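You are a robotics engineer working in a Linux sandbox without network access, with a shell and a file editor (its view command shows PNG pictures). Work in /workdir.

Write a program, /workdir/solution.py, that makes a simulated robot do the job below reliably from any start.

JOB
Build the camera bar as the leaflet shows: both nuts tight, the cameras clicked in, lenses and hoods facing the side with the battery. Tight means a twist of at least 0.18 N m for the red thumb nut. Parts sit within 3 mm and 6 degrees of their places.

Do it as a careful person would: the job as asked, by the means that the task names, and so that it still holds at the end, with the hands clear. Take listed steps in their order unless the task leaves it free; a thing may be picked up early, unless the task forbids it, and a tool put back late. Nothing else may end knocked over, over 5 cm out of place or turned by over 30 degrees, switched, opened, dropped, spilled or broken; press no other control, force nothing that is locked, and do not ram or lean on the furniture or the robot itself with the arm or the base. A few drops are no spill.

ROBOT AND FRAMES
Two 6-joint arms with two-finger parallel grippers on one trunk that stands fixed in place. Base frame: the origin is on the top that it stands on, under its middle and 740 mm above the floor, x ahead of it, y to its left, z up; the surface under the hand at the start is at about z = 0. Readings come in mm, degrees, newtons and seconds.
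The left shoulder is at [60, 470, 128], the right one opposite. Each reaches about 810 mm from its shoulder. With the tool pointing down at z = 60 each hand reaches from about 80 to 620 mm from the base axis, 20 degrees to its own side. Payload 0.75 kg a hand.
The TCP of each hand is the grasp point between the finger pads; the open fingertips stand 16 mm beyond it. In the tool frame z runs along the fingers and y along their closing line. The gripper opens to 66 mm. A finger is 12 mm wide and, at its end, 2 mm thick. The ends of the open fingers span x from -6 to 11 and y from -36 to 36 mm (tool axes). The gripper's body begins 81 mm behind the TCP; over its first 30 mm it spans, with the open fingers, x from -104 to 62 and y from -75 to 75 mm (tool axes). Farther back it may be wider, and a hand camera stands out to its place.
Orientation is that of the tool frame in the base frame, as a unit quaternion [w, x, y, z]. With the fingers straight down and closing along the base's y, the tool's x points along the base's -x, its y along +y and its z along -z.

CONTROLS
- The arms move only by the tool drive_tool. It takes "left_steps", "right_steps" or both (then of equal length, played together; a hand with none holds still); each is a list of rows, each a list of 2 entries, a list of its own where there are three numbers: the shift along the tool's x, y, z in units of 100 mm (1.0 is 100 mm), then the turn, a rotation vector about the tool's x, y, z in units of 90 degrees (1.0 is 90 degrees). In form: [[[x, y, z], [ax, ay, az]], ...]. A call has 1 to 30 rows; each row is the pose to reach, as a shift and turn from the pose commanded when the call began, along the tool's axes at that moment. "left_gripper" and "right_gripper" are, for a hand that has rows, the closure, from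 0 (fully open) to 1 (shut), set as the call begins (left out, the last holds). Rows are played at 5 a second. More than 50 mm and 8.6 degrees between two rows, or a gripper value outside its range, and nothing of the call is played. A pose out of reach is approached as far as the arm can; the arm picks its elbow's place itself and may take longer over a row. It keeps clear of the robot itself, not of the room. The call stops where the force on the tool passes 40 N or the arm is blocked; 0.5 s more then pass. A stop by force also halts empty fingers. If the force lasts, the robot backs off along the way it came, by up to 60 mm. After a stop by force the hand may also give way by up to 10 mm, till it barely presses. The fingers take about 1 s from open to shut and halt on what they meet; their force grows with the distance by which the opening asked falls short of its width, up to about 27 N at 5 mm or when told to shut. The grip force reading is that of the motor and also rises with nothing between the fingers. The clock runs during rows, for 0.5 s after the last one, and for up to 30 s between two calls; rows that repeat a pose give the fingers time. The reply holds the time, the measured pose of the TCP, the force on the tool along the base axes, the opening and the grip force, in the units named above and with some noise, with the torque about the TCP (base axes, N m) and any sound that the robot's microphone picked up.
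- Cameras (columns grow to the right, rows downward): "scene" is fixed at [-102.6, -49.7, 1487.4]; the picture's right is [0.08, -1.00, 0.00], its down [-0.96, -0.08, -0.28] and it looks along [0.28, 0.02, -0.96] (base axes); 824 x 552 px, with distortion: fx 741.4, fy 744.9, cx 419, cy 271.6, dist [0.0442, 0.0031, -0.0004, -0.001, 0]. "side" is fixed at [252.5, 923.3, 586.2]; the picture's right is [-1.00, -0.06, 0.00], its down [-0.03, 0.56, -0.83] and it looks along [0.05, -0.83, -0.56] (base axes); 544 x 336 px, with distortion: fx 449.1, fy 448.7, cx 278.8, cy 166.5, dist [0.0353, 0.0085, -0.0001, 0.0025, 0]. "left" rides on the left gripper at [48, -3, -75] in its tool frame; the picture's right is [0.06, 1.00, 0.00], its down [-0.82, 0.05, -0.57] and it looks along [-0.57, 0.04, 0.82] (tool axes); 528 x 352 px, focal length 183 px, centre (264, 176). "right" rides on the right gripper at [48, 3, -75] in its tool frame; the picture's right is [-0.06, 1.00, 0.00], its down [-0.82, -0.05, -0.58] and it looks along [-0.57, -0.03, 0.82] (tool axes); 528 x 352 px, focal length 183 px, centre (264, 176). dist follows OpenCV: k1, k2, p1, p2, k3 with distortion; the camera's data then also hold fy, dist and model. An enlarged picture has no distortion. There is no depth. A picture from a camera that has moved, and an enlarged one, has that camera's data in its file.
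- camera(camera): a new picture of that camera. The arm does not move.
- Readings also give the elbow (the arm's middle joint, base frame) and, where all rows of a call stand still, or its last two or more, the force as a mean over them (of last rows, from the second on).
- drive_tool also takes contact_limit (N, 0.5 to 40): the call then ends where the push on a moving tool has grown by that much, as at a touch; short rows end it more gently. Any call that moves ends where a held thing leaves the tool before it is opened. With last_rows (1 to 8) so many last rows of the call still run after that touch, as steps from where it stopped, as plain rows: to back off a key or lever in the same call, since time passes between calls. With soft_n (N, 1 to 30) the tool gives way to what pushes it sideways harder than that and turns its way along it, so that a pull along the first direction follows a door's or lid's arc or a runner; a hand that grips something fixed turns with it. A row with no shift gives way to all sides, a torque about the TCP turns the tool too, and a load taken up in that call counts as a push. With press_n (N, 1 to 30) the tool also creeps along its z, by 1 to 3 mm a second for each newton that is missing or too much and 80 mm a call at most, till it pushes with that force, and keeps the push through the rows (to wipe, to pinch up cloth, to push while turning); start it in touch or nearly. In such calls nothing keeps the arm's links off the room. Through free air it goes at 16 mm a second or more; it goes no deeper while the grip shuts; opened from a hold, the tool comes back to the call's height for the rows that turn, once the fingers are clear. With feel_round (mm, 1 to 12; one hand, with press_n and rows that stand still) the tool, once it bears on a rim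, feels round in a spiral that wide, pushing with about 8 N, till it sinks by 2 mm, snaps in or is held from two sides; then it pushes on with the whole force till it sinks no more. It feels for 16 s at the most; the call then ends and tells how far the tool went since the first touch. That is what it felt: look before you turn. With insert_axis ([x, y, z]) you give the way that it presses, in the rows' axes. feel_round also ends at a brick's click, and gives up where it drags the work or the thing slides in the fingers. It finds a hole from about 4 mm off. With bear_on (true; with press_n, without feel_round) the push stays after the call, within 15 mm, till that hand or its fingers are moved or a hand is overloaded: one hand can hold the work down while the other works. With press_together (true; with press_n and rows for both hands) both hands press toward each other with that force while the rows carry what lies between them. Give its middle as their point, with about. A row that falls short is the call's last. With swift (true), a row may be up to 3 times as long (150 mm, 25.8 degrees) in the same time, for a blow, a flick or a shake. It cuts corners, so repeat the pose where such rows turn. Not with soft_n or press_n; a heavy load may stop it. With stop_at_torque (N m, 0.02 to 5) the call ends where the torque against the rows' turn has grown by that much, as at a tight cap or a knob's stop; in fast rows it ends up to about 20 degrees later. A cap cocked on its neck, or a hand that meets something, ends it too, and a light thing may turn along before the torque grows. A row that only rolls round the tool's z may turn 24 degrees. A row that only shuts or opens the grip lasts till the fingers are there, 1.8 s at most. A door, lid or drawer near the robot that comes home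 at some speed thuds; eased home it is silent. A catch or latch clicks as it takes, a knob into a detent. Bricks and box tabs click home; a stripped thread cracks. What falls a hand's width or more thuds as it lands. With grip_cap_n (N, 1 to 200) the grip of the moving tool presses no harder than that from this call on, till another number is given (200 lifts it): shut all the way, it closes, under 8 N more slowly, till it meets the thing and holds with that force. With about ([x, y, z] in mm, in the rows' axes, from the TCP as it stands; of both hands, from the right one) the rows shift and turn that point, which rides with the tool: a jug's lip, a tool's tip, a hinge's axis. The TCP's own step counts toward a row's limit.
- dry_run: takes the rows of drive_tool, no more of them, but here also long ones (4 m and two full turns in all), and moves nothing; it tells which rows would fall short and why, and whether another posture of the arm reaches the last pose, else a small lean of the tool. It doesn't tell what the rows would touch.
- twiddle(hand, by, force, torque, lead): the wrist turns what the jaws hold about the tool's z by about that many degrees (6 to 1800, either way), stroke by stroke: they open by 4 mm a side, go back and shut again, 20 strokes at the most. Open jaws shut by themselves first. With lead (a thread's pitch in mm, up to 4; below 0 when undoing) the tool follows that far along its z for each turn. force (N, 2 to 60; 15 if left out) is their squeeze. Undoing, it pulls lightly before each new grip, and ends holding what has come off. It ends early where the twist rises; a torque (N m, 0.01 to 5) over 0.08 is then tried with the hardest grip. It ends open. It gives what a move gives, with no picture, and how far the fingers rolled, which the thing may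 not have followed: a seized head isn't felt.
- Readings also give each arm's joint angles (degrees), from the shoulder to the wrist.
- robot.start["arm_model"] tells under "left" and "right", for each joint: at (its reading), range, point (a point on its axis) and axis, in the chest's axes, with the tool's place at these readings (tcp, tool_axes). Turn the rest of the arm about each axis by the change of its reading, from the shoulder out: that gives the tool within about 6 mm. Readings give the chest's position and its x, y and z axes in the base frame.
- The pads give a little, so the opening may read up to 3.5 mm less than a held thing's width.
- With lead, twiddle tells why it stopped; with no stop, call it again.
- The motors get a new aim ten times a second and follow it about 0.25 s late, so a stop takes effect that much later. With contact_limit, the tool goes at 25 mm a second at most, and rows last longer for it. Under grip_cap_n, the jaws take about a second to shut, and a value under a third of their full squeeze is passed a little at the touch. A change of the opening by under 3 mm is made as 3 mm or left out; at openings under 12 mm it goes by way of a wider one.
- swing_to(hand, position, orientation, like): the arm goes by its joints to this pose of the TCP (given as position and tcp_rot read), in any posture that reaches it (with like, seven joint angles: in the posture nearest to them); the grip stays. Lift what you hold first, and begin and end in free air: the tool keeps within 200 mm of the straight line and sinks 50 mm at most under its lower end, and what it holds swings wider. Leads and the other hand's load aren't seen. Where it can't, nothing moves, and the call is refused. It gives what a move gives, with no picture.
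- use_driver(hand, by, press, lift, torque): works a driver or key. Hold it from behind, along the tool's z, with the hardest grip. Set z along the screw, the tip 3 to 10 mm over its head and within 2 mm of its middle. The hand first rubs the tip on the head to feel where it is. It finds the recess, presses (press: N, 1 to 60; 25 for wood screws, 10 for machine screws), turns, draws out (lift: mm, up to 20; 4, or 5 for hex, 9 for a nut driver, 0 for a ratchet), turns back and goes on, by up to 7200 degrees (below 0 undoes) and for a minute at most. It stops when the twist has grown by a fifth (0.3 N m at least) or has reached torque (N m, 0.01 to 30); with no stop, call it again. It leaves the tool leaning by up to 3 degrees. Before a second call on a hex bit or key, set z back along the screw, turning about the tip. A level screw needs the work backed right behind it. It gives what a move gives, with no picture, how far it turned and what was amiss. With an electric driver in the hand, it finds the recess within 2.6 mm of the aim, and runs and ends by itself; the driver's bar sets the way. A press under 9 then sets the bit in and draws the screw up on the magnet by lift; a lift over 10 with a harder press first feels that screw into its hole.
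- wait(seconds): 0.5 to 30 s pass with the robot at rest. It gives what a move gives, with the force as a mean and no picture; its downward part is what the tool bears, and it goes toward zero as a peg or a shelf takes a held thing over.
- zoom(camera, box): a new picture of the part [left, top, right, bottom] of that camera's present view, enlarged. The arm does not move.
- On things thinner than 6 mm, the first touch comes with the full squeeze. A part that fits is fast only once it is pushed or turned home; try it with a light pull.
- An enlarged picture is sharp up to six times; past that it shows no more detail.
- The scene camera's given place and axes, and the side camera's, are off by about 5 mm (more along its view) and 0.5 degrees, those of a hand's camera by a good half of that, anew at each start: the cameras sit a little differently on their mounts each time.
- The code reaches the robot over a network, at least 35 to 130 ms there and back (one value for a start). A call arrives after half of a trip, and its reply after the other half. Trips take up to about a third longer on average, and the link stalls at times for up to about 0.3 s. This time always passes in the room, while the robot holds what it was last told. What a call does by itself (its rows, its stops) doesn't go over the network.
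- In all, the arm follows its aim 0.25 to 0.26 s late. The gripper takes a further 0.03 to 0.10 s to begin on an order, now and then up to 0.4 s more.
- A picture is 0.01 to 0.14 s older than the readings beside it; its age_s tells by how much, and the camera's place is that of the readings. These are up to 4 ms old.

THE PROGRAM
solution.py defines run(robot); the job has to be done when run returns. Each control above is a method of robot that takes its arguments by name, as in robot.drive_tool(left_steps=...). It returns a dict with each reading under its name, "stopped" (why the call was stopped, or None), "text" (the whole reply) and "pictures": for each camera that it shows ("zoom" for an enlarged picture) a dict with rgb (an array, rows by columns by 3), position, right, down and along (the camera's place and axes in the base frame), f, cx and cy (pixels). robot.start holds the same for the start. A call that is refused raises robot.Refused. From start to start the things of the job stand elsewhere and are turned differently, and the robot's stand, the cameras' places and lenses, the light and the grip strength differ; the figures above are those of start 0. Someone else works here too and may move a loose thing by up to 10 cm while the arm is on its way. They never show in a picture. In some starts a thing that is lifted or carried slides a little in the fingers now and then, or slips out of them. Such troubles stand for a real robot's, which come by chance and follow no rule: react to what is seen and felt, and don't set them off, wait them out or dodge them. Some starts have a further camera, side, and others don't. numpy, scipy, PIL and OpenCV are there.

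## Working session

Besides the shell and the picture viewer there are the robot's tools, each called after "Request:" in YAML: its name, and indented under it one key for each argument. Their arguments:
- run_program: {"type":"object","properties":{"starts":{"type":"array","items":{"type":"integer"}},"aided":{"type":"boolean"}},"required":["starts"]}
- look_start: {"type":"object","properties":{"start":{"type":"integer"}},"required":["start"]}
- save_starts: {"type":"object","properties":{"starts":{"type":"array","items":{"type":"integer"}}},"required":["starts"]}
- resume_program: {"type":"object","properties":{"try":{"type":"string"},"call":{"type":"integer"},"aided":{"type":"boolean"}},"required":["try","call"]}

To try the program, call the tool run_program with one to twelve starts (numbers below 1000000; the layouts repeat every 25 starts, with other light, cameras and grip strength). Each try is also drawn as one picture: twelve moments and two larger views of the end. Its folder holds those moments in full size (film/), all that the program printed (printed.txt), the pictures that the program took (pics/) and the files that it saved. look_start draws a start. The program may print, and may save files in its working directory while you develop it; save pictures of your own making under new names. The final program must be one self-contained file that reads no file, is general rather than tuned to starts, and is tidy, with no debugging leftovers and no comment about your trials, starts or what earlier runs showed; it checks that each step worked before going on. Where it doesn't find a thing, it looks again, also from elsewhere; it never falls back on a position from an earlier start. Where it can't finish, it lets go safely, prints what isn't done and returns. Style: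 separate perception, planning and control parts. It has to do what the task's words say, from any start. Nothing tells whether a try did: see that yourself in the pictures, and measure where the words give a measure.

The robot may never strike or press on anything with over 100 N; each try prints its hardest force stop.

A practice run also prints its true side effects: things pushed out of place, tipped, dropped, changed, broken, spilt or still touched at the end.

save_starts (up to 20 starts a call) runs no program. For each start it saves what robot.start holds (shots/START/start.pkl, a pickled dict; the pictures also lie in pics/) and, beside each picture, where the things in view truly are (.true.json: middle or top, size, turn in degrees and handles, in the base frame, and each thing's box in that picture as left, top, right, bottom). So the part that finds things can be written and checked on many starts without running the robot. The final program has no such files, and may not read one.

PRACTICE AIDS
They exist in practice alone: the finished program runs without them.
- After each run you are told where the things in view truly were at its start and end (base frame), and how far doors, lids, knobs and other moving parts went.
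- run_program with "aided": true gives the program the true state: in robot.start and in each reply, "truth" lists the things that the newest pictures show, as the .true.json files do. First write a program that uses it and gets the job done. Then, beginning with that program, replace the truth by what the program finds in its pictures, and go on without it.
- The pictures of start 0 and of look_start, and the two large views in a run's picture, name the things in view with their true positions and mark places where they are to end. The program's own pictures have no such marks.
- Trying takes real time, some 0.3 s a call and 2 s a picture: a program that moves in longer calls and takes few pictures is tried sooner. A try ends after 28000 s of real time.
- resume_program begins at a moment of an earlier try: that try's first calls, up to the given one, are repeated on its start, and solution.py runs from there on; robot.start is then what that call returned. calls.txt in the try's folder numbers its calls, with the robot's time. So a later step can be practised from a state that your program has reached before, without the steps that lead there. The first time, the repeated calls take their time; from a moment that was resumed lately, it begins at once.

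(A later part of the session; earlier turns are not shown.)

```bash
cd /workdir; cat src/f_world.py src/g_planner.py src/h_vantage.py
```

```text
# ======================================================================================
# PLANNING: what stands where
# ======================================================================================

class Thing:
    """A thing on a level of the table; votes tell how well each of its kind's lookalikes suits what has been seen."""

    def __init__(self, kind, pose, level):
        self.kind, self.pose, self.level = kind, pose, level
        self.votes = np.zeros(len(kind.lookalikes))

    @property
    def middle(self):
        return apply(self.pose, self.kind.middle)

    @property
    def options(self):
        """The lookalikes that it may still be."""
        return [k for k, votes in enumerate(self.votes) if votes > self.votes.max() - 1.0]

    @property
    def levelled(self):
        return self.kind.levelled(self.pose, self.level)

    def vote(self, votes):
        """Takes in votes, and takes the thing to be turned as the best lookalike; tells that turn."""
        alikes, votes = self.kind.lookalikes, self.votes + votes
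        best = alikes[votes.argmax()]
        self.pose = self.pose @ best
        self.votes = np.array([votes[np.argmin([np.abs(best @ a - b).max() for b in alikes])] for a in alikes])
        return best


class World:
    """The things that have been found, the build's steps, and the room that the robot must keep out of."""

    TABLE = Boxes.between(((-400, -900, -100), (1100, 900, 0)))
    UNKNOWN = Boxes.between(((0, -400, 0), (700, 400, 120)), ((200, -600, 0), (700, 600, 120)))
    MAST = Boxes.between(((-52, -52, 0), (52, 52, 45)), ((-300, -32, 0), (32, 32, 900)))

    def __init__(self, kinematics):
        self.kinematics, self.steps, self.side = kinematics, leaflet_steps(), 610.0
        self.clear()

    def clear(self):
        self.things, self.surveyed = [], False

    def of(self, *kinds):
        return [thing for thing in self.things if thing.kind in kinds]

    def add(self, kind, pose):
        """Notes a thing; as it stands on the table, the room beside the table begins only beyond it."""
        self.things.append(Thing(kind, pose, self.level_at(apply(pose, kind.middle)) if kind in PARTS + [HOLDER] else 0.0))
        self.side = max(self.side, -self.things[-1].middle[1] + 55)
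        return self.things[-1]

    @property
    def foot(self):
        return self.of(FOOT)[0]

    @property
    def built(self):
        return [self.foot] + [step.thing for step in self.steps if step.thing]

    def loose(self, kind):
        return [thing for thing in self.of(kind) if thing not in self.built]

    def move_build(self, foot):
        """Moves the foot to a pose, with all that is built on it."""
        change = foot @ inverse(self.foot.pose)
        for thing in self.built:
            thing.pose = change @ thing.pose

    def build_shape(self):
        """The foot with all that is built on it, in the foot's frame."""
        shape = Shape()
        for thing in self.built:
            shape.add(thing.kind.shape, inverse(self.foot.pose) @ thing.pose)
        return shape

    def place_of(self, step):
        """Where a step's part goes, given how the parts that carry it sit."""
        nominal = self.foot.pose @ step.place
        places = [c.kind.alike(c.thing.pose, self.foot.pose @ c.place) @ inverse(c.place) @ step.place for c in step.carriers]
        if step.kind is RAIL:
            a, b = (apply(c.thing.pose, (0, 0, 126)) for c in step.carriers)
            return shift(*(a + b) / 2 - 26 * Z) @ turn(2, np.degrees(np.arctan2(*(b - a)[1::-1])))
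        if step.kind is NUT:
            return frame(nominal[:3, :3], places[0][:3, 3])
        return places[0] if places else nominal

    def level_at(self, point):
        on_tray = any((np.abs(apply(inverse(tray.pose), point)[:2]) < (138, 143)).all() for tray in self.of(TRAY))
        return TRAY_FLOOR if on_tray else 0.0

    def near(self, point, distance):
        return [thing for thing in self.things
                if np.linalg.norm(thing.middle - point) < distance + np.linalg.norm(thing.kind.size) / 2]

    def shapes_near(self, point, *without):
        """The (shape, pose) pairs that may hide what is at a point."""
        return [(thing.kind.shape, thing.pose) for thing in self.near(point, 150) if thing not in without]

    def obstacles(self, *without):
        wall = Boxes.between(((-400, -self.side - 200, 0), (1100, -self.side, 1200)), ((780, -900, 0), (1100, 900, 1200)))
        return Boxes.join(self.TABLE, self.MAST, wall, *(() if self.surveyed else (self.UNKNOWN,)),
                          *(thing.kind.boxes.at(thing.pose) for thing in self.things if thing not in without))


# ======================================================================================
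# PLANNING: ways through the room
# ======================================================================================

class Router:
    """Plans one arm's ways among fixed boxes, with the boxes that ride on its tool."""

    def __init__(self, kinematics, in_hand, obstacles):
        self.kinematics, self.in_hand = kinematics, in_hand
        self.obstacles, self.base = obstacles, kinematics.base()

    def clearance(self, joints, enough=30.0):
        body = self.kinematics.body(joints, self.in_hand)
        hand = Boxes(body.poses[..., 4:, :, :], body.halves[4:])
        return np.minimum(body.clearance(self.obstacles, enough), hand.clearance(self.base, enough))

    @staticmethod
    def stride(a, b):
        """About how far the hand's farthest corner moves between joint angles, in mm."""
        return np.linalg.norm((a - b) * (9, 9, 7, 4, 4, 2), axis=-1)

    def route(self, start, goal):
        """Joint angles from the start to the goal, with straight stretches between them, or None."""
        for clear in (24.0, 13.0, 6.0):
            way = self._route(start, goal, clear)
            if way is not None:
                return way
        return None

    def _route(self, start, goal, clear):
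        """A way that keeps so many mm clear; near its two ends it may be as tight as they are."""
        ends = np.array([start, goal])
        tools, tight = self.kinematics.forward(ends), self.clearance(ends)

        def free(a, b):
            joints = np.linspace(a, b, int(self.stride(a, b) / 14) + 2)
            away = np.linalg.norm(self.kinematics.forward(joints)[:, None, :3, 3] - tools[:, :3, 3], axis=-1)
            needed = np.minimum((np.minimum(tight, clear) - 1.5 + 0.25 * np.maximum(away - 45, 0)).min(axis=1), clear)
            return (self.clearance(joints) >= needed).all()

        if free(start, goal):
            return ends
        random = np.random.default_rng(0)
        exits = [pose for tool in tools for far in (40, 80, 140) for pose in
                 (shift(z=far) @ tool, tool @ shift(z=-far), *(shift(*turn(2, a)[:2, 0] * far, 10) @ tool for a in range(0, 360, 45)))]
        lifted = [end - (0, up, bend, 0, -0.5 * (up + bend), 0) for end in ends for up in (8, 18, 32) for bend in (-15, 0, 20)]
        nodes = np.vstack([self.kinematics.solve(np.array(exits)), lifted])
        for spread in (0, 20) if clear < 10 else (0,):
            nodes = np.vstack([nodes, nodes[random.integers(len(nodes), size=3 * spread)] + random.normal(0, spread, (3 * spread, 6))])
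            nodes = nodes[self.kinematics.room(nodes) > -2]
            nodes = nodes[self.clearance(nodes) > min(tight.min() - 1, clear)]
            way = self._search(np.vstack([ends, nodes]), free)
            if way is not None:
                return way
        return None

    def _search(self, nodes, free):
        """The shortest way from the first node to the second whose stretches prove free."""
        lengths, proven = self.stride(nodes[:, None], nodes) + 60.0, set()
        for _ in range(200):
            before = dijkstra(lengths, indices=1, return_predecessors=True)[1]
            if before[0] < 0:
                return None
            way = [0]
            while way[-1] != 1:
                way.append(before[way[-1]])
            for a, b in sorted(set(zip(way, way[1:])) - proven, key=lambda pair: lengths[pair]):
                if not free(nodes[a], nodes[b]):
                    lengths[a, b] = lengths[b, a] = 0.0
                    break
                proven.add((a, b))
            else:
                return nodes[way]
        return None


# ======================================================================================
# PLANNING: grasps, and where to set a part down to grasp it anew
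# ======================================================================================

PINCH = 9.0 * Z

# For each kind: the axis along which the fingers close, its width there, and the points to pinch, best first.
GRIPS = {
    UPRIGHT: [(1, 20.0, [(0, 0, 78), (0, 0, 58)])],
    RAIL: [(1, 36.0, [(0, 0, 9.5), (0, 0, 11), (0, 0, 12.5), (0, 0, 13.5)])],
    NUT: [(1, 25.5, [(0, 0, 10), (0, 0, 12), (0, 0, 5)])],
    CRADLE: [(1, 34.8, [(0, 0, 11), (0, 0, 14), (0, 0, 7), (14, 0, 11)]), (0, 58.8, [(0, 0, 13), (0, 0, 10), (0, 0, 7)])],
    CAMERA: [(0, 52.0, [(0, 0, 42), (0, 0, 31), (0, 0, 20)]), (1, 28.0, [(0, 0, 44), (0, 0, 31), (0, 0, 18)])],
    HOOD: [(0, 58.8, [(0, 4, 15), (0, 4, 11)])],
    BATTERY: [(1, 28.0, [(x, 0, 50) for x in (0, 5, 10, 15, 20)] + [(0, 0, 32), (0, 0, 14)])],
    RECORDER: [(1, 50.0, [(0, 0, 20), (0, 0, 22.5), (0, 0, 8)])],
}


class Grasp:
    """A pose of the tool in a part's frame, with the part's width between the fingers."""

    def __init__(self, pose, width, cost=0.0):
        self.pose, self.width, self.cost = pose, width, cost
        self.opening = min(width + 9.0, 66.0)


def grasps_of(kind):
    angles = sorted({(a + b) % 360 for a in (0, 90, 180, 270) for b in (0, 5, 10, 15, 22, 30, 38, 45, 52, 60, 68, 75, 80, 85)})
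    grasps = []
    for order, (axis, width, points) in enumerate(GRIPS[kind]):
        for (rank, point), angle, flip in itertools.product(enumerate(points), angles, (0, 180)):
            pose = shift(*point) @ turn(2, 0 if axis else 90) @ turn(1, angle) @ turn(2, flip) @ shift(*-PINCH)
            grasps.append(Grasp(pose, width, 0.4 * order + 0.25 * rank))
    return grasps


class Transfer:
    """One carry: the hand takes the part, seen as lying at start, with a grasp and sets it down at end."""

    def __init__(self, hand, grasp, start, end, last, cost):
        self.hand, self.grasp, self.start, self.end, self.last, self.cost = hand, grasp, start, end, last, cost


class Station:
    """A pose at which a part is taken or set down, with the cost of each hand and grasp there.

    rise is how far the part is lifted there, back how far the open hand draws back, tilt how far it may lean.
    """

    RISE = 34.0

    def __init__(self, planner, pose, rise=RISE, back=42.0, tilt=62.0, weight=1.0):
        self.planner, self.rise, self.back, self.checked = planner, rise, back, False
        self.poses = pose @ np.array(planner.kind.symmetries)
        self.tools = self.poses[:, None] @ planner.poses
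        self.costs = np.full((len(HANDS),) + self.tools.shape[:2], np.inf)
        lean = np.degrees(np.arccos(np.clip(-self.tools[..., 2, 2], -1, 1)))
        usable = (lean <= tilt) & (np.abs(self.tools[..., 2, 1]) < 0.6)
        tools = self.tools[usable]
        lever = apply(pose, planner.kind.middle) - tools[:, :3, 3] - tools[:, :3, :3] @ PINCH
        cost = weight * (lean[usable] / 35) ** 2 + np.linalg.norm(lever[:, :2], axis=1) / 25
        for index, hand in enumerate(HANDS):
            kinematics = planner.world.kinematics[hand]
            room = kinematics.room(kinematics.solve(self.key_poses(tools)))
            self.costs[index][usable] = np.where(room.min(axis=0) > 1.5, cost + np.maximum(1 - room[0] / 22, 0) ** 2 * 1.5, np.inf)

    def key_poses(self, tools):
        return np.array([tools, tools @ shift(z=-self.back), shift(z=self.rise) @ tools])

    def check(self):
        """Rules out the grasps with which the robot would touch something there."""
        self.checked, planner = True, self.planner
        part = planner.kind.boxes.at(self.poses[0])
        for (index, hand), opening in itertools.product(enumerate(HANDS), set(planner.openings)):
            which = np.isfinite(self.costs[index]) & (planner.openings == opening)
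            if not which.any():
                continue
            tools, fingers = self.tools[which], gripper_boxes(opening)
            router = Router(planner.world.kinematics[hand], fingers, planner.obstacles[hand])
            keys = self.key_poses(tools)
            between = np.concatenate([keys, [tools @ shift(z=-self.back / 2), shift(z=self.rise / 2) @ tools]])
            free = (router.clearance(router.kinematics.solve(between)).min(axis=0) > 1.0) & (fingers.at(tools).clearance(part) > 2.0)
            roomy = fingers.grown(np.array([4, 4, -1])).at(tools).clearance(planner.obstacles[hand][1:])
            self.costs[index][which] += np.where(free, np.clip(-roomy / 4, 0, 1), np.inf)

    def favour(self, hand, tool):
        """Makes all grasps dearer but those of this hand with the tool near this pose."""
        apart = np.linalg.norm((self.tools - tool)[..., :3, :] * (50, 50, 50, 1), axis=(-2, -1))
        self.costs += 1.5
        self.costs[HANDS.index(hand)] -= np.clip(1.5 - apart / 12, 0, 1.5)

    @property
    def best(self):
        """The cost of each hand and grasp with the best of the part's symmetries."""
        return self.costs.min(axis=1).ravel()


class GraspPlanner:
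    """Finds the cheapest chain of carries that brings a part to its place."""

    REGRASP = 3.0

    def __init__(self, world, thing, parked, held=None):
        self.world, self.thing, self.kind, self.held = world, thing, thing.kind, held
        self.grasps = ([held[1]] if held else []) + grasps_of(thing.kind)
        self.poses = np.array([grasp.pose for grasp in self.grasps])
        self.openings = np.array([grasp.opening for grasp in self.grasps])
        self.own = np.tile([grasp.cost for grasp in self.grasps], len(HANDS))
        self.obstacles = {hand: Boxes.join(world.obstacles(thing), parked[hand]) for hand in HANDS}
        self.relays = None

    def plan(self, goal, relays, near=None):
        """The first carry of the best chain to the goal, or None; near is a hand and a pose that it had better keep."""
        if self.held:
            start, first = None, np.full(len(self.own), np.inf)
            first[HANDS.index(self.held[0]) * len(self.grasps)] = 0.0
        else:
            start = Station(self, self.thing.pose)
            start.check()
            if near:
                start.favour(*near)
            first = start.best
        if not goal.checked:
            goal.check()
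        stations = self.free_stations() if relays else []
        while True:
            values, chain = goal.best + self.own, []
            costs = np.array([station.best for station in stations]).reshape(-1, len(values))
            if self.held:
                fresh = np.tile(np.where(np.arange(len(self.grasps)) == 0, np.inf, 0.0), len(HANDS))
            else:
                fresh = 0.0
            for _ in range(3 if len(stations) else 0):
                onward = costs + values + fresh
                via = costs + onward.min(axis=1, keepdims=True) + self.REGRASP + self.own
                chain.insert(0, (via.min(axis=0) < values, via.argmin(axis=0), onward.argmin(axis=1)))
                values = np.minimum(values, via.min(axis=0))
            choice = int(np.argmin(first + values))
            if not np.isfinite(first[choice] + values[choice]):
                return None
            used, link = [], choice
            for better, station, onward in chain:
                if better[link]:
                    used.append(stations[station[link]])
                    link = onward[station[link]]
            if all(station.checked for station in used):
                break
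            next(station for station in used if not station.checked).check()
        hand, grasp = divmod(choice, len(self.grasps))
        start, end = (s and s.poses[s.costs[hand, :, grasp].argmin()] for s in (start, (used + [goal])[0]))
        return Transfer(HANDS[hand], self.grasps[grasp], start, end, not used, first[choice] + values[choice])

    def free_stations(self):
        """Stations at free spots of the table and the trays, for the ways in which the part stands well."""
        if self.relays is None:
            kind, world = self.kind, self.world
            fixed = Boxes.join(world.obstacles(self.thing)[1:], *(arm.base() for arm in world.kinematics.values()))
            spots = [(x, y, world.level_at((x, y, 0))) for x in range(90, 500, 20) for y in range(-440, 441, 20)]
            spots = np.array([shift(*spot) for spot in spots])
            on_pocket = world.foot.pose @ shift(-25, -30, 28)
            self.relays = [Station(self, on_pocket)] if kind is RAIL and kind.boxes.at(on_pocket).clearance(fixed) > -1 else []
            for rest in kind.rests.values():
                for lying in (rest @ alike for alike in kind.lookalikes if abs(alike[2, 2] - 1) > 1 or alike is kind.lookalikes[0]):
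                    if not self.worth_resting(lying):
                        continue
                    for yaw in range(0, max(360 // len(kind.symmetries), 1), 30):
                        poses = spots @ turn(2, yaw) @ lying
                        room = self.room_round(poses, fixed)
                        self.relays += [Station(self, poses[k]) for k in self.spread_out(spots, room)]
        return self.relays

    def worth_resting(self, lying):
        """Whether to set the part down in this way: upright or as it lies, or any way while it is far from upright."""
        up = self.thing.pose[2, :3]
        return lying[2, 2] > 0.9 or lying[2, :3] @ up > 0.9 or up[2] < -0.3 or self.kind is CAMERA and lying[2, 1] > 0.9

    def room_round(self, poses, fixed):
        """How much room there is beside the part at each of some poses on the floor."""
        boxes = self.kind.boxes.at(poses)
        above_floor = fixed[fixed.poses[:, 2, 3] + fixed.halves[:, 2] > TRAY_FLOOR + 1]
        return boxes.clearance(above_floor, 60.0)

    @staticmethod
    def spread_out(spots, room):
        """The roomiest spots near some points between and before the arms."""
        chosen = set()
        for point in ((200, 0), (170, -130), (170, 130), (330, -200), (330, 200), (380, -370), (380, 370)):
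            merit = np.where(room > 14, room - 0.25 * np.linalg.norm(spots[:, :2, 3] - point, axis=1), -np.inf)
            if np.isfinite(merit.max()):
                chosen.add(int(merit.argmax()))
        return chosen


# ======================================================================================
# PLANNING: where to look from
# ======================================================================================

def vantages(router, mount, point, distances, clear, slant=55):
    """Joint angles with which the hand's camera sees a point over its fingers, with so many mm of room."""
    random, count = np.random.default_rng(0), 1500
    angles = random.uniform((0, 180 - slant, 0), (360, 180, 360), (count, 3))
    sights = frame(Rotation.from_euler("ZYZ", angles, degrees=True).as_matrix(), point)
    sights[:, :3, 3] -= sights[:, :3, 2] * random.uniform(*distances, (count, 1))
    joints = router.kinematics.solve(sights @ turn(0, -17) @ inverse(mount))
    joints = joints[router.kinematics.room(joints) > 8]
    return joints[router.clearance(joints, clear + 1) > clear]


def showings(router, thing, grasp, view):
    """Joint angles with which a held thing turns the side with its spots to a fixed camera, high over the table."""
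    kinematics = router.kinematics
    joints = np.random.default_rng(0).uniform((-80, -40, 30, -90, 15, -160), (80, 40, 130, 90, 110, 160), (20000, 6))
    poses = kinematics.forward(joints) @ inverse(grasp.pose)
    middles, normals = poses[:, :3, 3], poses[:, :3, :3] @ thing.kind.spots[0, 1]
    facing = (unit(view.pose[:3, 3] - middles) * normals).sum(axis=1)
    good = (facing > 0.75) & (np.abs(middles[:, 2] - 400) < 150) & view.inside(view.project(middles)[0], 50)
    joints, poses = joints[good], poses[good]
    free = router.clearance(joints) > 29
    joints, poses = joints[free][:150], poses[free][:150]
    hand = gripper_boxes(grasp.width)
    bare = [not kinematics.body(q, hand).shape().hides(view.pose[:3, 3], apply(pose, thing.kind.spots.sum(axis=1))).any()
            for q, pose in zip(joints, poses)]
    return joints[np.array(bare, bool)]


def nut_stroke(router, place):
    """Joint angles along a long clockwise stroke of the hand round a nut's place, with as little lean as will do."""
    best = np.zeros((0, 6))
    for lean in (0, 4, -4, 7, -7, 10, -10, 13, -13, 16, -16, 20, -20):
        hold = shift(z=11.5) @ turn(1, 180 + lean) @ shift(*-PINCH)
        tools = np.array([place @ turn(2, -angle) @ hold for angle in range(0, 720, 10)])
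        joints = router.kinematics.solve(np.array([tools, tools @ shift(z=-30)]))
        blocked = ((router.kinematics.room(joints) < 4) | (router.clearance(joints) < 0.5)).any(axis=0)
        ends = np.flatnonzero(np.r_[True, blocked, True])
        longest = np.diff(ends).argmax()
        best = max(best, joints[0, ends[longest]:ends[longest + 1] - 1], key=len)
        if len(best) > 11:
            break
    return best


class HoleSearch:
    """Where an opening is likely to be, round where it was seen, given the spots at which a part did not go in."""

    def __init__(self):
        self.spots = np.array(list(itertools.product(np.linspace(-4, 4, 21), repeat=2)))
        self.odds = np.exp(-0.5 * (self.spots ** 2).sum(axis=1) / 1.3 ** 2)

    def nearness(self, spot):
        return np.exp(-(np.linalg.norm(self.spots - spot, axis=-1) / 1.3) ** 4)

    def likeliest(self):
        return self.spots[(self.nearness(self.spots[:, None]) @ self.odds).argmax()]

    def rule_out(self, spot):
        self.odds *= 1 - 0.9 * self.nearness(spot)
```

```bash
cd /workdir; cat src/k_arm.py src/l_eyes.py
```

```text
# ======================================================================================
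# CONTROL: the robot and its arms
# ======================================================================================

class Link:
    """Calls the robot and keeps its latest readings."""

    def __init__(self, robot):
        self.robot, self.reading = robot, robot.start

    def call(self, control, **arguments):
        reply = getattr(self.robot, control)(**arguments)
        if "left_position" in reply:
            self.reading = reply
        note_call(control, arguments, reply)  # DEV
        return reply


class Arm:
    """Moves one arm to true poses, allowing for its joints' offsets, their sag and their friction."""

    OPEN = 66.0
    # By how much each joint's aim leads it while it moves down (first row) and up (second row) its scale.
    LAG = np.array([[-0.16, -2.55, -0.75, -0.12, -0.27, -0.2], [0.12, -0.17, 0.05, 0.15, 0.2, 0.14]])
    STILL = np.array([0.015, 0.05, 0.03, 0.05, 0.05, 0.1])

    def __init__(self, hand, link, calibration):
        self.hand, self.link, self.calibration = hand, link, calibration
        self.nominal, self.kinematics = calibration.nominal[hand], calibration.kinematics[hand]
        self.mount = inverse(self.read_pose) @ View(link.reading["pictures"][hand]).read
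        self.aim, self.lag, self.synced = self.read_pose, self.LAG.copy(), False
        self.thing, self.grasp = None, None

    def value(self, name):
        return self.link.reading[f"{self.hand}_{name}"]

    @property
    def read_joints(self):
        return self.nominal.joints(self.link.reading)

    @property
    def read_pose(self):
        return self.nominal.forward(self.read_joints)

    @property
    def joints(self):
        return self.read_joints + self.calibration.offsets(self.hand)

    @property
    def pose(self):
        return self.kinematics.forward(self.joints)

    @property
    def force(self):
        return np.array(self.value("wrist_force"))

    @property
    def opening(self):
        return self.grasp.width if self.thing else self.value("width")

    @property
    def in_hand(self):
        """The boxes that ride on the tool."""
        boxes = gripper_boxes(self.opening)
        return Boxes.join(boxes, self.thing.kind.boxes.at(inverse(self.grasp.pose))) if self.thing else boxes

    @property
    def body(self):
        return Boxes.join(self.kinematics.body(self.joints, self.in_hand), self.kinematics.base())

    def play(self, poses, opening=None, **options):
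        """Commands these poses, as they would be read, one to a row; tells why it stopped, if it did."""
        if opening is not None:
            options[self.hand + "_gripper"] = float(np.clip(1 - opening / self.OPEN, 0, 1))
        for first in range(0, len(poses), 30):
            batch = poses[first:first + 30]
            steps = [inverse(self.aim) @ pose for pose in batch]
            rows = [[(step[:3, 3] / 100).tolist(), (rotation_vector(step) / 90).tolist()] for step in steps]
            reply = self.link.call("drive_tool", **{self.hand + "_steps": rows}, **options)
            self.aim = batch[-1]
            if reply["stopped"]:
                self.aim, self.synced = self.read_pose, False
                return reply["stopped"]
        return None

    def rows(self, aims, pace):
        """Poses through the aims for the joints, at most pace mm apart, with a gentle start and end."""
        fine = np.vstack([np.linspace(a, b, 20, endpoint=False) for a, b in zip(aims, aims[1:])] + [aims[-1]])
        poses = self.nominal.forward(fine)
        shifts = np.linalg.norm(np.diff(poses[:, :3, 3], axis=0), axis=1)
        turns = np.degrees(Rotation.from_matrix(poses[1:, :3, :3] @ poses[:-1, :3, :3].transpose(0, 2, 1)).magnitude())
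        swings = np.abs(np.diff(fine, axis=0)).max(axis=1)
        efforts = np.max([shifts / pace, turns / min(7.5, pace / 4), swings / 10.0], axis=0)
        length = np.r_[0, np.cumsum(efforts + 1e-9)]
        count = int(np.ceil(length[-1]))
        strides = np.minimum(1, 0.4 * np.minimum(np.arange(count + 2) + 1, np.arange(count + 2)[::-1] + 1))
        marks = np.cumsum(strides) / strides.sum() * length[-1] if count > 1 else length[-1:]
        return list(self.nominal.forward(np.column_stack([np.interp(marks, length, column) for column in fine.T])))

    def follow(self, stretches, pace=40.0, opening=None, free=True, **options):
        """Goes through runs of true joint angles, slowing between the runs; each joint's aim leads by its lag."""
        offsets, rows = self.calibration.offsets(self.hand), []
        here, aim = self.read_joints, self.nominal.solve(self.aim)
        for stretch in stretches:
            aims, before = [aim], here
            for there in np.atleast_2d(stretch) - offsets:
                lag, moving = np.where(there > here, self.lag[1], self.lag[0]), np.abs(there - here) > self.STILL
                aims += [np.where(moving, here + lag, aim), np.where(moving, there + lag, aim)]
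                before, here, aim = here, np.where(moving, there, here), aims[-1]
            rows += self.rows(aims, pace)
        stopped = self.play(rows + rows[-1:] * 2, opening, **options)
        if free and not stopped and self.synced:
            self.learn_lag(here - before)
        return stopped

    def learn_lag(self, move):
        """Notes how far behind its aim each joint has come to rest after its last move."""
        lag = self.nominal.solve(self.aim) - self.read_joints
        note_lag(self.read_joints, move, lag)  # DEV
        for k in np.flatnonzero(np.abs(move) > self.STILL):
            way = int(move[k] > 0)
            learnt = self.lag[way, k] + 0.25 * (lag[k] - self.lag[way, k])
            self.lag[way, k] = np.clip(learnt, self.LAG[way, k] - 0.6, self.LAG[way, k] + 0.6)

    def line(self, *targets, pace=14.0, **options):
        """Goes straight from one true pose to the next."""
        stretches = []
        for start, target in zip((self.pose,) + targets, targets):
            twist = twist_between(start, target)
            count = int(max(np.linalg.norm(twist[:3]) / 15, np.linalg.norm(twist[3:]) / 5)) + 1
            stretches.append(self.kinematics.solve(np.array([nudged(start, twist * (k + 1) / count) for k in range(count)])))
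        return self.follow(stretches, pace, **options)

    def settle(self, target, point, within=0.6, slack=2.5, tries=6):
        """Corrects the hand till a point of it is right over where the target has it, up to slack mm off in height.

        Small misses are left to the waist and the wrist, which have far less friction than shoulder and elbow.
        """
        light, weights = [0, 3, 4, 5], np.array([1.0, 1.0, 0.1, 0.3, 0.3, 1.5])
        for _ in range(tries):
            here, goal = self.pose @ shift(*point), self.joints
            miss = twist_between(here, target @ shift(*point))
            log("   settle", miss)  # DEV
            if abs(miss[2]) > slack or np.hypot(*miss[3:5]) > 1.3:
                goal = self.kinematics.solve(target)
            elif np.hypot(*miss[:2]) > within or abs(miss[5]) > within:
                jacobian = self.kinematics.jacobian(goal, point)[:, light] * weights[:, None]
                goal[light] += np.linalg.solve(jacobian.T @ jacobian + 0.02 * np.eye(4), jacobian.T @ (miss * weights))
            else:
                return
            if self.follow([goal], 14.0):
                raise Mishap("the hand met something")

    def grip(self, opening):
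        """Opens or shuts the fingers where they are, and tells their opening."""
        self.play([self.aim] * 4, opening)
        return self.value("width")

    @property
    def resting_aim(self):
        """The aim that just bears the arm's weight where it is, so that its joints do not creep."""
        return self.nominal.forward(self.read_joints + self.lag.mean(axis=0))

    def rest(self):
        self.play([self.resting_aim])

    def sync(self):
        """In free air, gives the arm an aim that is exactly known."""
        if not self.synced:
            self.aim = self.resting_aim
            quaternion = np.roll(Rotation.from_matrix(self.aim[:3, :3]).as_quat(), 1)
            if self.link.call("swing_to", hand=self.hand, position=self.aim[:3, 3].tolist(),
                              orientation=quaternion.tolist(), like=list(self.value("joint angles")))["stopped"]:
                self.aim = self.read_pose
            self.synced = True

    def press(self, force, rows=6, **options):
        """Pushes straight down with a force; the robot moves the aim meanwhile, so it can only be estimated."""
        before, down = self.read_pose, self.pose[:3, :3].T @ -Z
        stopped = self.play([self.aim] * rows, press_n=force, insert_axis=down.tolist(), **options)
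        if not stopped:
            self.aim, self.synced = shift(*(self.read_pose - before)[:3, 3]) @ self.aim, False
        return stopped


# ======================================================================================
# CONTROL: the cameras, and the arms' ways through the room
# ======================================================================================

class Eyes:
    """Takes pictures, and notes on each where its camera truly is and which of the robot's parts it shows."""

    MAST_FOOT = Boxes.between(((-50, -50, 0), (50, 50, 30))).shape()

    def __init__(self, link, calibration, arms):
        self.link, self.calibration, self.arms = link, calibration, arms
        self.lenses = {camera: View(link.reading["pictures"][camera]) for camera in HANDS + ("scene",)}

    def _noted(self, view, camera):
        view.camera = camera
        if camera in HANDS:
            arm = self.arms[camera]
            view.joints = arm.nominal.solve(view.read @ inverse(arm.mount))
            view.tool = arm.kinematics.forward(view.joints + self.calibration.offsets(camera))
            view.blockers = [(finger_shape(arm.opening), view.tool)]
        else:
            bodies = [boxes for arm in self.arms.values() for boxes in
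                      (arm.kinematics.body(arm.joints, gripper_boxes(arm.opening)), arm.kinematics.base())]
            view.blockers = [(Boxes.join(*bodies).shape(), np.eye(4)), (self.MAST_FOOT, np.eye(4))]
        view.pose = self.calibration.camera(view)
        return view

    def outlook(self, camera):
        """A camera's present view, without a new picture."""
        view = copy.copy(self.lenses[camera])
        if camera in HANDS:
            view.read = self.arms[camera].read_pose @ self.arms[camera].mount
        return self._noted(view, camera)

    def wide(self, camera):
        return self._noted(View(self.link.call("camera", camera=camera)["pictures"][camera]), camera)

    def _zoom(self, camera, corner, size):
        return self.link.call("zoom", camera=camera, box=[int(round(v)) for v in (*corner, *corner + size)])["pictures"]["zoom"]

    def close(self, camera, points, margin=12.0):
        """An enlarged view of some points and so many mm round them; finer than the shapes are known is of no use."""
        view = self.outlook(camera)
        pixels, depth = view.project(np.atleast_2d(points))
        pixels, per_mm = np.clip(pixels, 0, view.size), view.focal[0] / max(np.median(depth), 30.0)
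        low, high = pixels.min(axis=0) - margin * per_mm, pixels.max(axis=0) + margin * per_mm
        size = view.size * min(max(((high - low) / view.size).max(), 0.2 * per_mm, 1 / 6), 0.9)
        return self._noted(View(self._zoom(camera, np.clip((low + high - size) / 2, 0, view.size - size), size)), camera)

    def table(self):
        """The scene camera's view of the whole table, joined from enlarged pictures."""
        view = self.outlook("scene")
        pixels, depth = view.project(table_grid(20).reshape(-1, 3))
        pixels = pixels[view.inside(pixels)]
        zoom = np.clip(np.median(depth) / view.focal[0] / 0.7, 1.5, 4)
        size, low, high = view.size / zoom, pixels.min(axis=0), pixels.max(axis=0)
        counts = np.ceil((high - low - size) / (size - 100 / zoom)).astype(int) + 1
        corners = itertools.product(*(np.linspace(a, b, n) for a, b, n in zip(low, np.maximum(high - size, low), counts)))
        tiles = [self._zoom("scene", np.array(corner), size) for corner in corners
                 if (np.abs(pixels - corner - size / 2) < 0.45 * size).all(axis=1).any()]
        return self._noted(View(joined(tiles)), "scene")


class Mover:
    """Takes an arm through free air, with the other one drawn up out of its way."""

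    PARKED = {"left": np.array([-8.0, -5, 35, 0, 30, 0]), "right": np.array([8.0, -5, 35, 0, 30, 0])}

    def __init__(self, world, arms):
        self.world, self.arms = world, arms
        self.margins = dict.fromkeys(HANDS, 25.0)

    def other(self, arm):
        return self.arms[HANDS[1 - HANDS.index(arm.hand)]]

    def parked_bodies(self):
        """For each hand, the room that the other arm takes while it is parked."""
        others = {hand: self.other(arm) for hand, arm in self.arms.items()}
        return {hand: Boxes.join(arm.kinematics.body(self.PARKED[arm.hand], gripper_boxes(arm.OPEN)), arm.kinematics.base())
                for hand, arm in others.items()}

    def router(self, arm, opening=None):
        in_hand = arm.in_hand if opening is None else gripper_boxes(opening)
        obstacles = Boxes.join(self.world.obstacles(arm.thing), self.other(arm).body)
        return Router(arm.kinematics, in_hand.grown(self.margins[arm.hand]), obstacles)

    def travel(self, arm, joints, opening=None):
        """Goes to the joint angles; False if no way is found."""
        way = self.router(arm, opening).route(arm.joints, joints)
        log("  travel", arm.hand, joints.round(), None if way is None else len(way))  # DEV
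        if way is None:
            return False
        arm.sync()
        stopped = arm.follow(way[1:], opening=opening)
        if arm.thing:
            arm.thing.pose = arm.pose @ inverse(arm.grasp.pose)
        if stopped:
            raise Mishap(f"the {arm.hand} arm was stopped on its way ({stopped})")
        return True

    def park(self, arm):
        if np.abs(arm.joints - self.PARKED[arm.hand]).max() > 9 and not self.travel(arm, self.PARKED[arm.hand]):
            raise Mishap(f"the {arm.hand} arm finds no way out")

    def go(self, arm, joints, opening=None):
        self.park(self.other(arm))
        return self.travel(arm, joints, opening)

    def go_near(self, arm, choices, costs=0.0):
        """Goes to the nearest of some rows of joint angles that can be reached; tells its index, or None."""
        for index in np.argsort(Router.stride(choices, arm.joints) + costs)[:5]:
            if self.go(arm, choices[index]):
                return index
        return None
```

```bash
cd /workdir; cat src/m_scout.py
```

```text
# ======================================================================================
# CONTROL: looking, to keep the world up to date
# ======================================================================================

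class Scout:
    """Moves the cameras about, and enters what they show in the world and in the calibration."""

    RESTING = np.diag([4.0, 4.0, 0.6, 0.25, 0.25, 4.0]) ** 2
    STANDING = np.diag([2.0, 2.0, 0.8, 0.3, 0.3, 1.0]) ** 2

    def __init__(self, world, calibration, eyes, mover):
        self.world, self.calibration, self.eyes, self.mover = world, calibration, eyes, mover
        self.arms = mover.arms

    def calibrate(self):
        """Lets all cameras see the foot, and begins again if it has been moved meanwhile."""
        for _ in range(4):
            self.world.clear()
            self.search([FOOT], hands=False)
            if not self.world.of(FOOT):
                raise Failure("the foot is not to be found")
            foot = self.world.foot
            view = self.eyes.close("scene", apply(foot.pose, FOOT.shape.points), 30)
            before = Fit([view], FOOT.shape, foot.pose, np.diag([5, 5, 10, 0.7, 0.7, 2]) ** 2)
            self.calibration.begin(foot.pose)
            self.calibration.add(view, before.pose, before.information)
            seen = [self.sight_foot(arm) for arm in self.arms.values()]
            self.clear_view()
            later = self.eyes.close("scene", apply(foot.pose, FOOT.shape.points), 30)
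            later.pose = view.pose
            after = Fit([later], FOOT.shape, before.pose, np.diag([5, 5, 0.5, 0.1, 0.1, 2]) ** 2)
            log("calibration", seen, before.score, after.score, gap_between(before.pose, after.pose), self.calibration.values)  # DEV
            if all(seen) and after.score > 0.8 * before.score and np.less(gap_between(before.pose, after.pose), (1.0, 0.5)).all():
                self.world.clear()
                self.world.add(FOOT, self.calibration.foot())
                self.mover.margins = dict.fromkeys(HANDS, 0.0)
                return
        raise Failure("the cameras could not be calibrated on the foot")

    def sight_foot(self, arm, count=9):
        """Looks at the foot from postures that differ as much as they can; tells whether enough of them saw it."""
        self.mover.park(self.mover.other(arm))
        groups = [vantages(self.mover.router(arm), arm.mount, self.world.foot.middle, distances, 20, 65)
                  for distances in ((240, 360), (360, 600))]
        choices, far = np.vstack(groups), np.repeat([0, 1], [len(group) for group in groups])
        novelty, good = np.full(len(choices), 90.0), 0
        for _ in range(2 * count):
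            index = self.mover.go_near(arm, choices, -60 * novelty + 1e4 * far * (good < 2))
            if index is None:
                break
            novelty = np.minimum(novelty, np.linalg.norm((choices - choices[index]) * (1, 1.5, 1.5, 0.6, 1, 0.3), axis=1))
            wide, foot = self.eyes.wide(arm.hand), self.calibration.foot()
            doubt = self.calibration.foot_doubt(wide)
            rough = Fit.anywhere(wide, FOOT.shape, foot, doubt, count=12)
            close = self.eyes.close(arm.hand, apply(rough.pose, FOOT.shape.points))
            fit = Fit([close], FOOT.shape, foot, doubt, start=rough.pose)
            log("  foot", rough.score, fit.score, fit.seen, twist_between(foot, fit.pose))  # DEV
            keep_picture(close, [(FOOT.shape, fit.pose)], "cal")  # DEV
            if fit.score > 0.55 and fit.seen > 50:
                self.calibration.add(close, fit.pose, fit.information)
                good += 1
                if good == count:
                    break
        return good >= count - 3

    def clear_view(self):
        for arm in self.arms.values():
            self.mover.park(arm)

    def search(self, kinds, hands=True):
        """Looks for the things of these kinds that the world lacks, from one place after another till it has them."""
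        views = []
        for view in self.table_views(hands):
            views.append(view)
            if self.take_from(view, kinds, False):
                return
            if len(views) == 2 and any(self.take_from(seen, kinds, True) for seen in views):
                return

    def table_views(self, hands):
        """Views of the table: the scene camera's with the arms turned out and in, then the hands' own."""
        self.clear_view()
        yield self.eyes.table()
        for arm in self.arms.values():
            self.mover.travel(arm, self.mover.PARKED[arm.hand] * (5, 1, 1, 1, 1, 1) - (0, 25, 0, 0, 0, 0))
        yield self.eyes.table()
        for x, y in itertools.product((330, 130, 520), (-480, -300, -100, 100, 300, 480)) if hands else ():
            arm = self.arms["left" if y > 0 else "right"]
            self.mover.park(self.mover.other(arm))
            choices = vantages(self.mover.router(arm), arm.mount, np.array([x, y, 0.0]), (330, 420), 25)
            if self.mover.go_near(arm, choices, 2000 * arm.kinematics.forward(choices)[:, 2, 2]) is not None:
                yield self.eyes.wide(arm.hand)

    def take_from(self, view, kinds, any_way):
        """Enters the missing things that a view shows; tells whether all are known now."""
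        world, survey = self.world, Survey(view, self.world.level_at)
        for thing in world.things:
            survey.take(thing.kind, thing.pose)
        if view.camera == "scene" and not world.of(LEAFLET):
            world.add(LEAFLET, survey.leaflet())
        for group in ([FOOT, TRAY], PARTS):
            wanted = {kind: kind.count - len(world.of(kind)) for kind in group if kind in kinds}
            for kind, pose in survey.find(wanted, any_way):
                thing = world.add(kind, pose)
                thing.vote(spot_votes(kind, pose, view) if kind is CAMERA else 0.0)
                if kind is UPRIGHT and pose[2, 2] > 0.9 and not any(t.kind is HOLDER for t in world.near(pose[:3, 3], 0)):
                    world.add(HOLDER, pose)
        world.surveyed = world.surveyed or kinds != [FOOT]
        return all(len(world.of(kind)) == kind.count for kind in kinds if kind is not TRAY)

    def inspect(self, arm, thing):
        """Finds a loose thing, and those round it, from where the hand stands; False if it is not there."""
        kind, guess, wide = thing.kind, thing.levelled, self.eyes.wide(arm.hand)
        others = self.world.shapes_near(thing.middle, thing, *self.world.of(TRAY))
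        close = self.eyes.close(arm.hand, apply(guess, kind.shape.points), 18)
        fit = Fit.closely([wide.around(thing.middle, np.linalg.norm(kind.size) + 30, 0.6), close], kind.shape, guess, self.RESTING, others)
        log("  inspect", kind.name, fit.score, fit.seen, twist_between(guess, fit.pose))  # DEV
        keep_picture(close, [(kind.shape, fit.pose)], "see")  # DEV
        if not shows(close, kind, fit):
            return False
        for holder in self.world.near(thing.pose[:3, 3], 0) if kind is UPRIGHT else ():
            if holder.kind is HOLDER:
                holder.pose = fit.pose
        thing.pose = fit.pose
        thing.vote(spot_votes(kind, fit.pose, close, others))
        for other in self.world.near(thing.middle, 70):
            if other is not thing and other not in self.world.built and other.kind in PARTS + [TRAY]:
                fit = Fit([wide], other.kind.shape, other.levelled, self.RESTING / 2, self.world.shapes_near(other.middle, other))
                log("   neighbour", other.kind.name, fit.score, fit.seen, twist_between(other.pose, fit.pose))  # DEV
                if fit.score > 0.55 and fit.seen > 8:
                    other.pose = fit.pose
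        return True

    def find_held(self, arm, views):
        """Finds how the held thing sits in the hand; tells by how far it has turned out to sit otherwise."""
        thing, tool = arm.thing, views[0].tool
        guess = tool @ inverse(arm.grasp.pose)
        pinch = shift(*apply(tool, PINCH)) @ frame(tool[:3, :3], 0.0)
        lever = np.eye(6)
        lever[:3, 3:] = np.radians(np.cross(np.eye(3), guess[:3, 3] - pinch[:3, 3])).T
        doubt = lever @ doubt_in(pinch, [2.0, 0.8, 2.0, 0.7, 3.0, 0.7]) @ lever.T
        fit = Fit.closely(views, thing.kind.shape, guess, doubt, self.world.shapes_near(thing.middle, thing))
        log("  held", fit.score, fit.seen, twist_between(inverse(tool) @ guess, inverse(tool) @ fit.pose))  # DEV
        if not shows(views[-1], thing.kind, fit):
            keep_picture(views[-1], [(thing.kind.shape, fit.pose)], "lost")  # DEV
            raise Mishap(f"the {thing.kind.name} is not where the hand should have it")
        thing.pose = fit.pose
        arm.grasp = Grasp(inverse(thing.pose) @ tool, arm.grasp.width)
        return gap_between(guess, fit.pose)

    def check_held(self, arm):
        arm.thing.pose = arm.pose @ inverse(arm.grasp.pose)
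        views = [self.eyes.wide(arm.hand), self.eyes.close(arm.hand, apply(arm.thing.pose, arm.thing.kind.shape.points))]
        change = self.find_held(arm, views)
        keep_picture(views[-1], [(arm.thing.kind.shape, arm.thing.pose)], "held")  # DEV
        return change

    def show(self, arm):
        """Holds a thing up to the scene camera till it is plain which way round it is."""
        thing = arm.thing
        for _ in range(3):
            choices = showings(self.mover.router(arm), thing, arm.grasp, self.eyes.outlook("scene"))
            if self.mover.go_near(arm, choices, -2.0 * np.minimum(Router.stride(choices, arm.joints), 200)) is None:
                break
            view = self.eyes.close("scene", apply(thing.pose, thing.kind.shape.points), 30)
            view.blockers = [(finger_shape(arm.opening), arm.pose)]
            fit = Fit.anywhere(view, thing.kind.shape, thing.pose, np.diag([4, 4, 4, 1, 1, 1]) ** 2)
            log("  shown", fit.score, twist_between(thing.pose, fit.pose))  # DEV
            keep_picture(view, [(thing.kind.shape, fit.pose)], "show")  # DEV
            arm.grasp.pose = inverse(thing.vote(spot_votes(thing.kind, fit.pose, view))) @ arm.grasp.pose
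            if len(thing.options) == 1:
                return
        raise Mishap(f"it is not plain which way round the {thing.kind.name} is")

    def find_build(self, views, loose):
        """Finds the foot, with all that is built on it, in views in which a loose thing may hide some of it."""
        world, others = self.world, [(loose.kind.shape, loose.pose)]
        guess = world.foot.levelled
        fit = Fit.closely(views, world.build_shape(), guess, self.STANDING, others)
        log("  build", fit.score, fit.seen, twist_between(world.foot.pose, fit.pose))  # DEV
        if fit.score < 0.45:
            keep_picture(views[0], [(world.build_shape(), fit.pose)], "lost")  # DEV
            raise Mishap("the foot is not where it was")
        world.move_build(fit.pose)

    def site_views(self, arm, step):
        """A wide view, and close ones of where a step's part meets what carries it."""
        place = self.world.place_of(step)
        points = [[(x, 0, z) for z in (0, 45)] for x in STUD_X] if step.kind is RAIL else [
            [(x, y, z) for x in step.kind.size[0] / 2 * np.array([-1, 1]) for y in step.kind.size[1] / 2 * np.array([-1, 1])
             for z in (0, step.depth + 30)]]
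        return [self.eyes.wide(arm.hand)] + [self.eyes.close(arm.hand, apply(place, group)) for group in points]

    def take_aim(self, arm, step):
        """Finds the held part and what will carry it in the same pictures; tells the tool's pose that seats the part."""
        thing, views = arm.thing, self.site_views(arm, step)
        self.find_held(arm, views)
        self.find_build(views, thing)
        for carrier in (c.thing for c in step.carriers):
            fit = Fit(views, carrier.kind.shape, carrier.pose, np.diag([0.4, 0.4, 0.1, 0.15, 0.15, 0.4]) ** 2,
                      self.world.shapes_near(carrier.middle, carrier), (4, 3, 2))
            log("  carrier", fit.score, fit.seen, twist_between(carrier.pose, fit.pose))  # DEV
            if fit.score > 0.5:
                carrier.pose = fit.pose
        keep_picture(views[-1], [(thing.kind.shape, thing.pose), (self.world.build_shape(), self.world.foot.pose)], "aim")  # DEV
        return thing.kind.alike(self.world.place_of(step), thing.pose) @ arm.grasp.pose

    def check_seat(self, arm, step, thing):
        """Finds a part that has been let go at its place; tells the twist by which it is off, in the place's axes."""
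        views = self.site_views(arm, step)
        self.find_build(views, thing)
        place = thing.kind.alike(self.world.place_of(step), thing.pose)
        fit = Fit.closely(views, thing.kind.shape, place, np.diag([1.5, 1.5, 3.0, 2.0, 2.0, 2.0]) ** 2,
                          self.world.shapes_near(thing.middle, thing))
        off = twist_between(np.eye(4), inverse(place) @ fit.pose)
        log("  seat", fit.score, fit.seen, off)  # DEV
        keep_picture(views[-1], [(thing.kind.shape, fit.pose), (self.world.build_shape(), self.world.foot.pose)], "seat")  # DEV
        if not shows(views[-1], thing.kind, fit):
            raise Mishap(f"the {thing.kind.name} is not at its place")
        thing.pose = fit.pose
        return off
```

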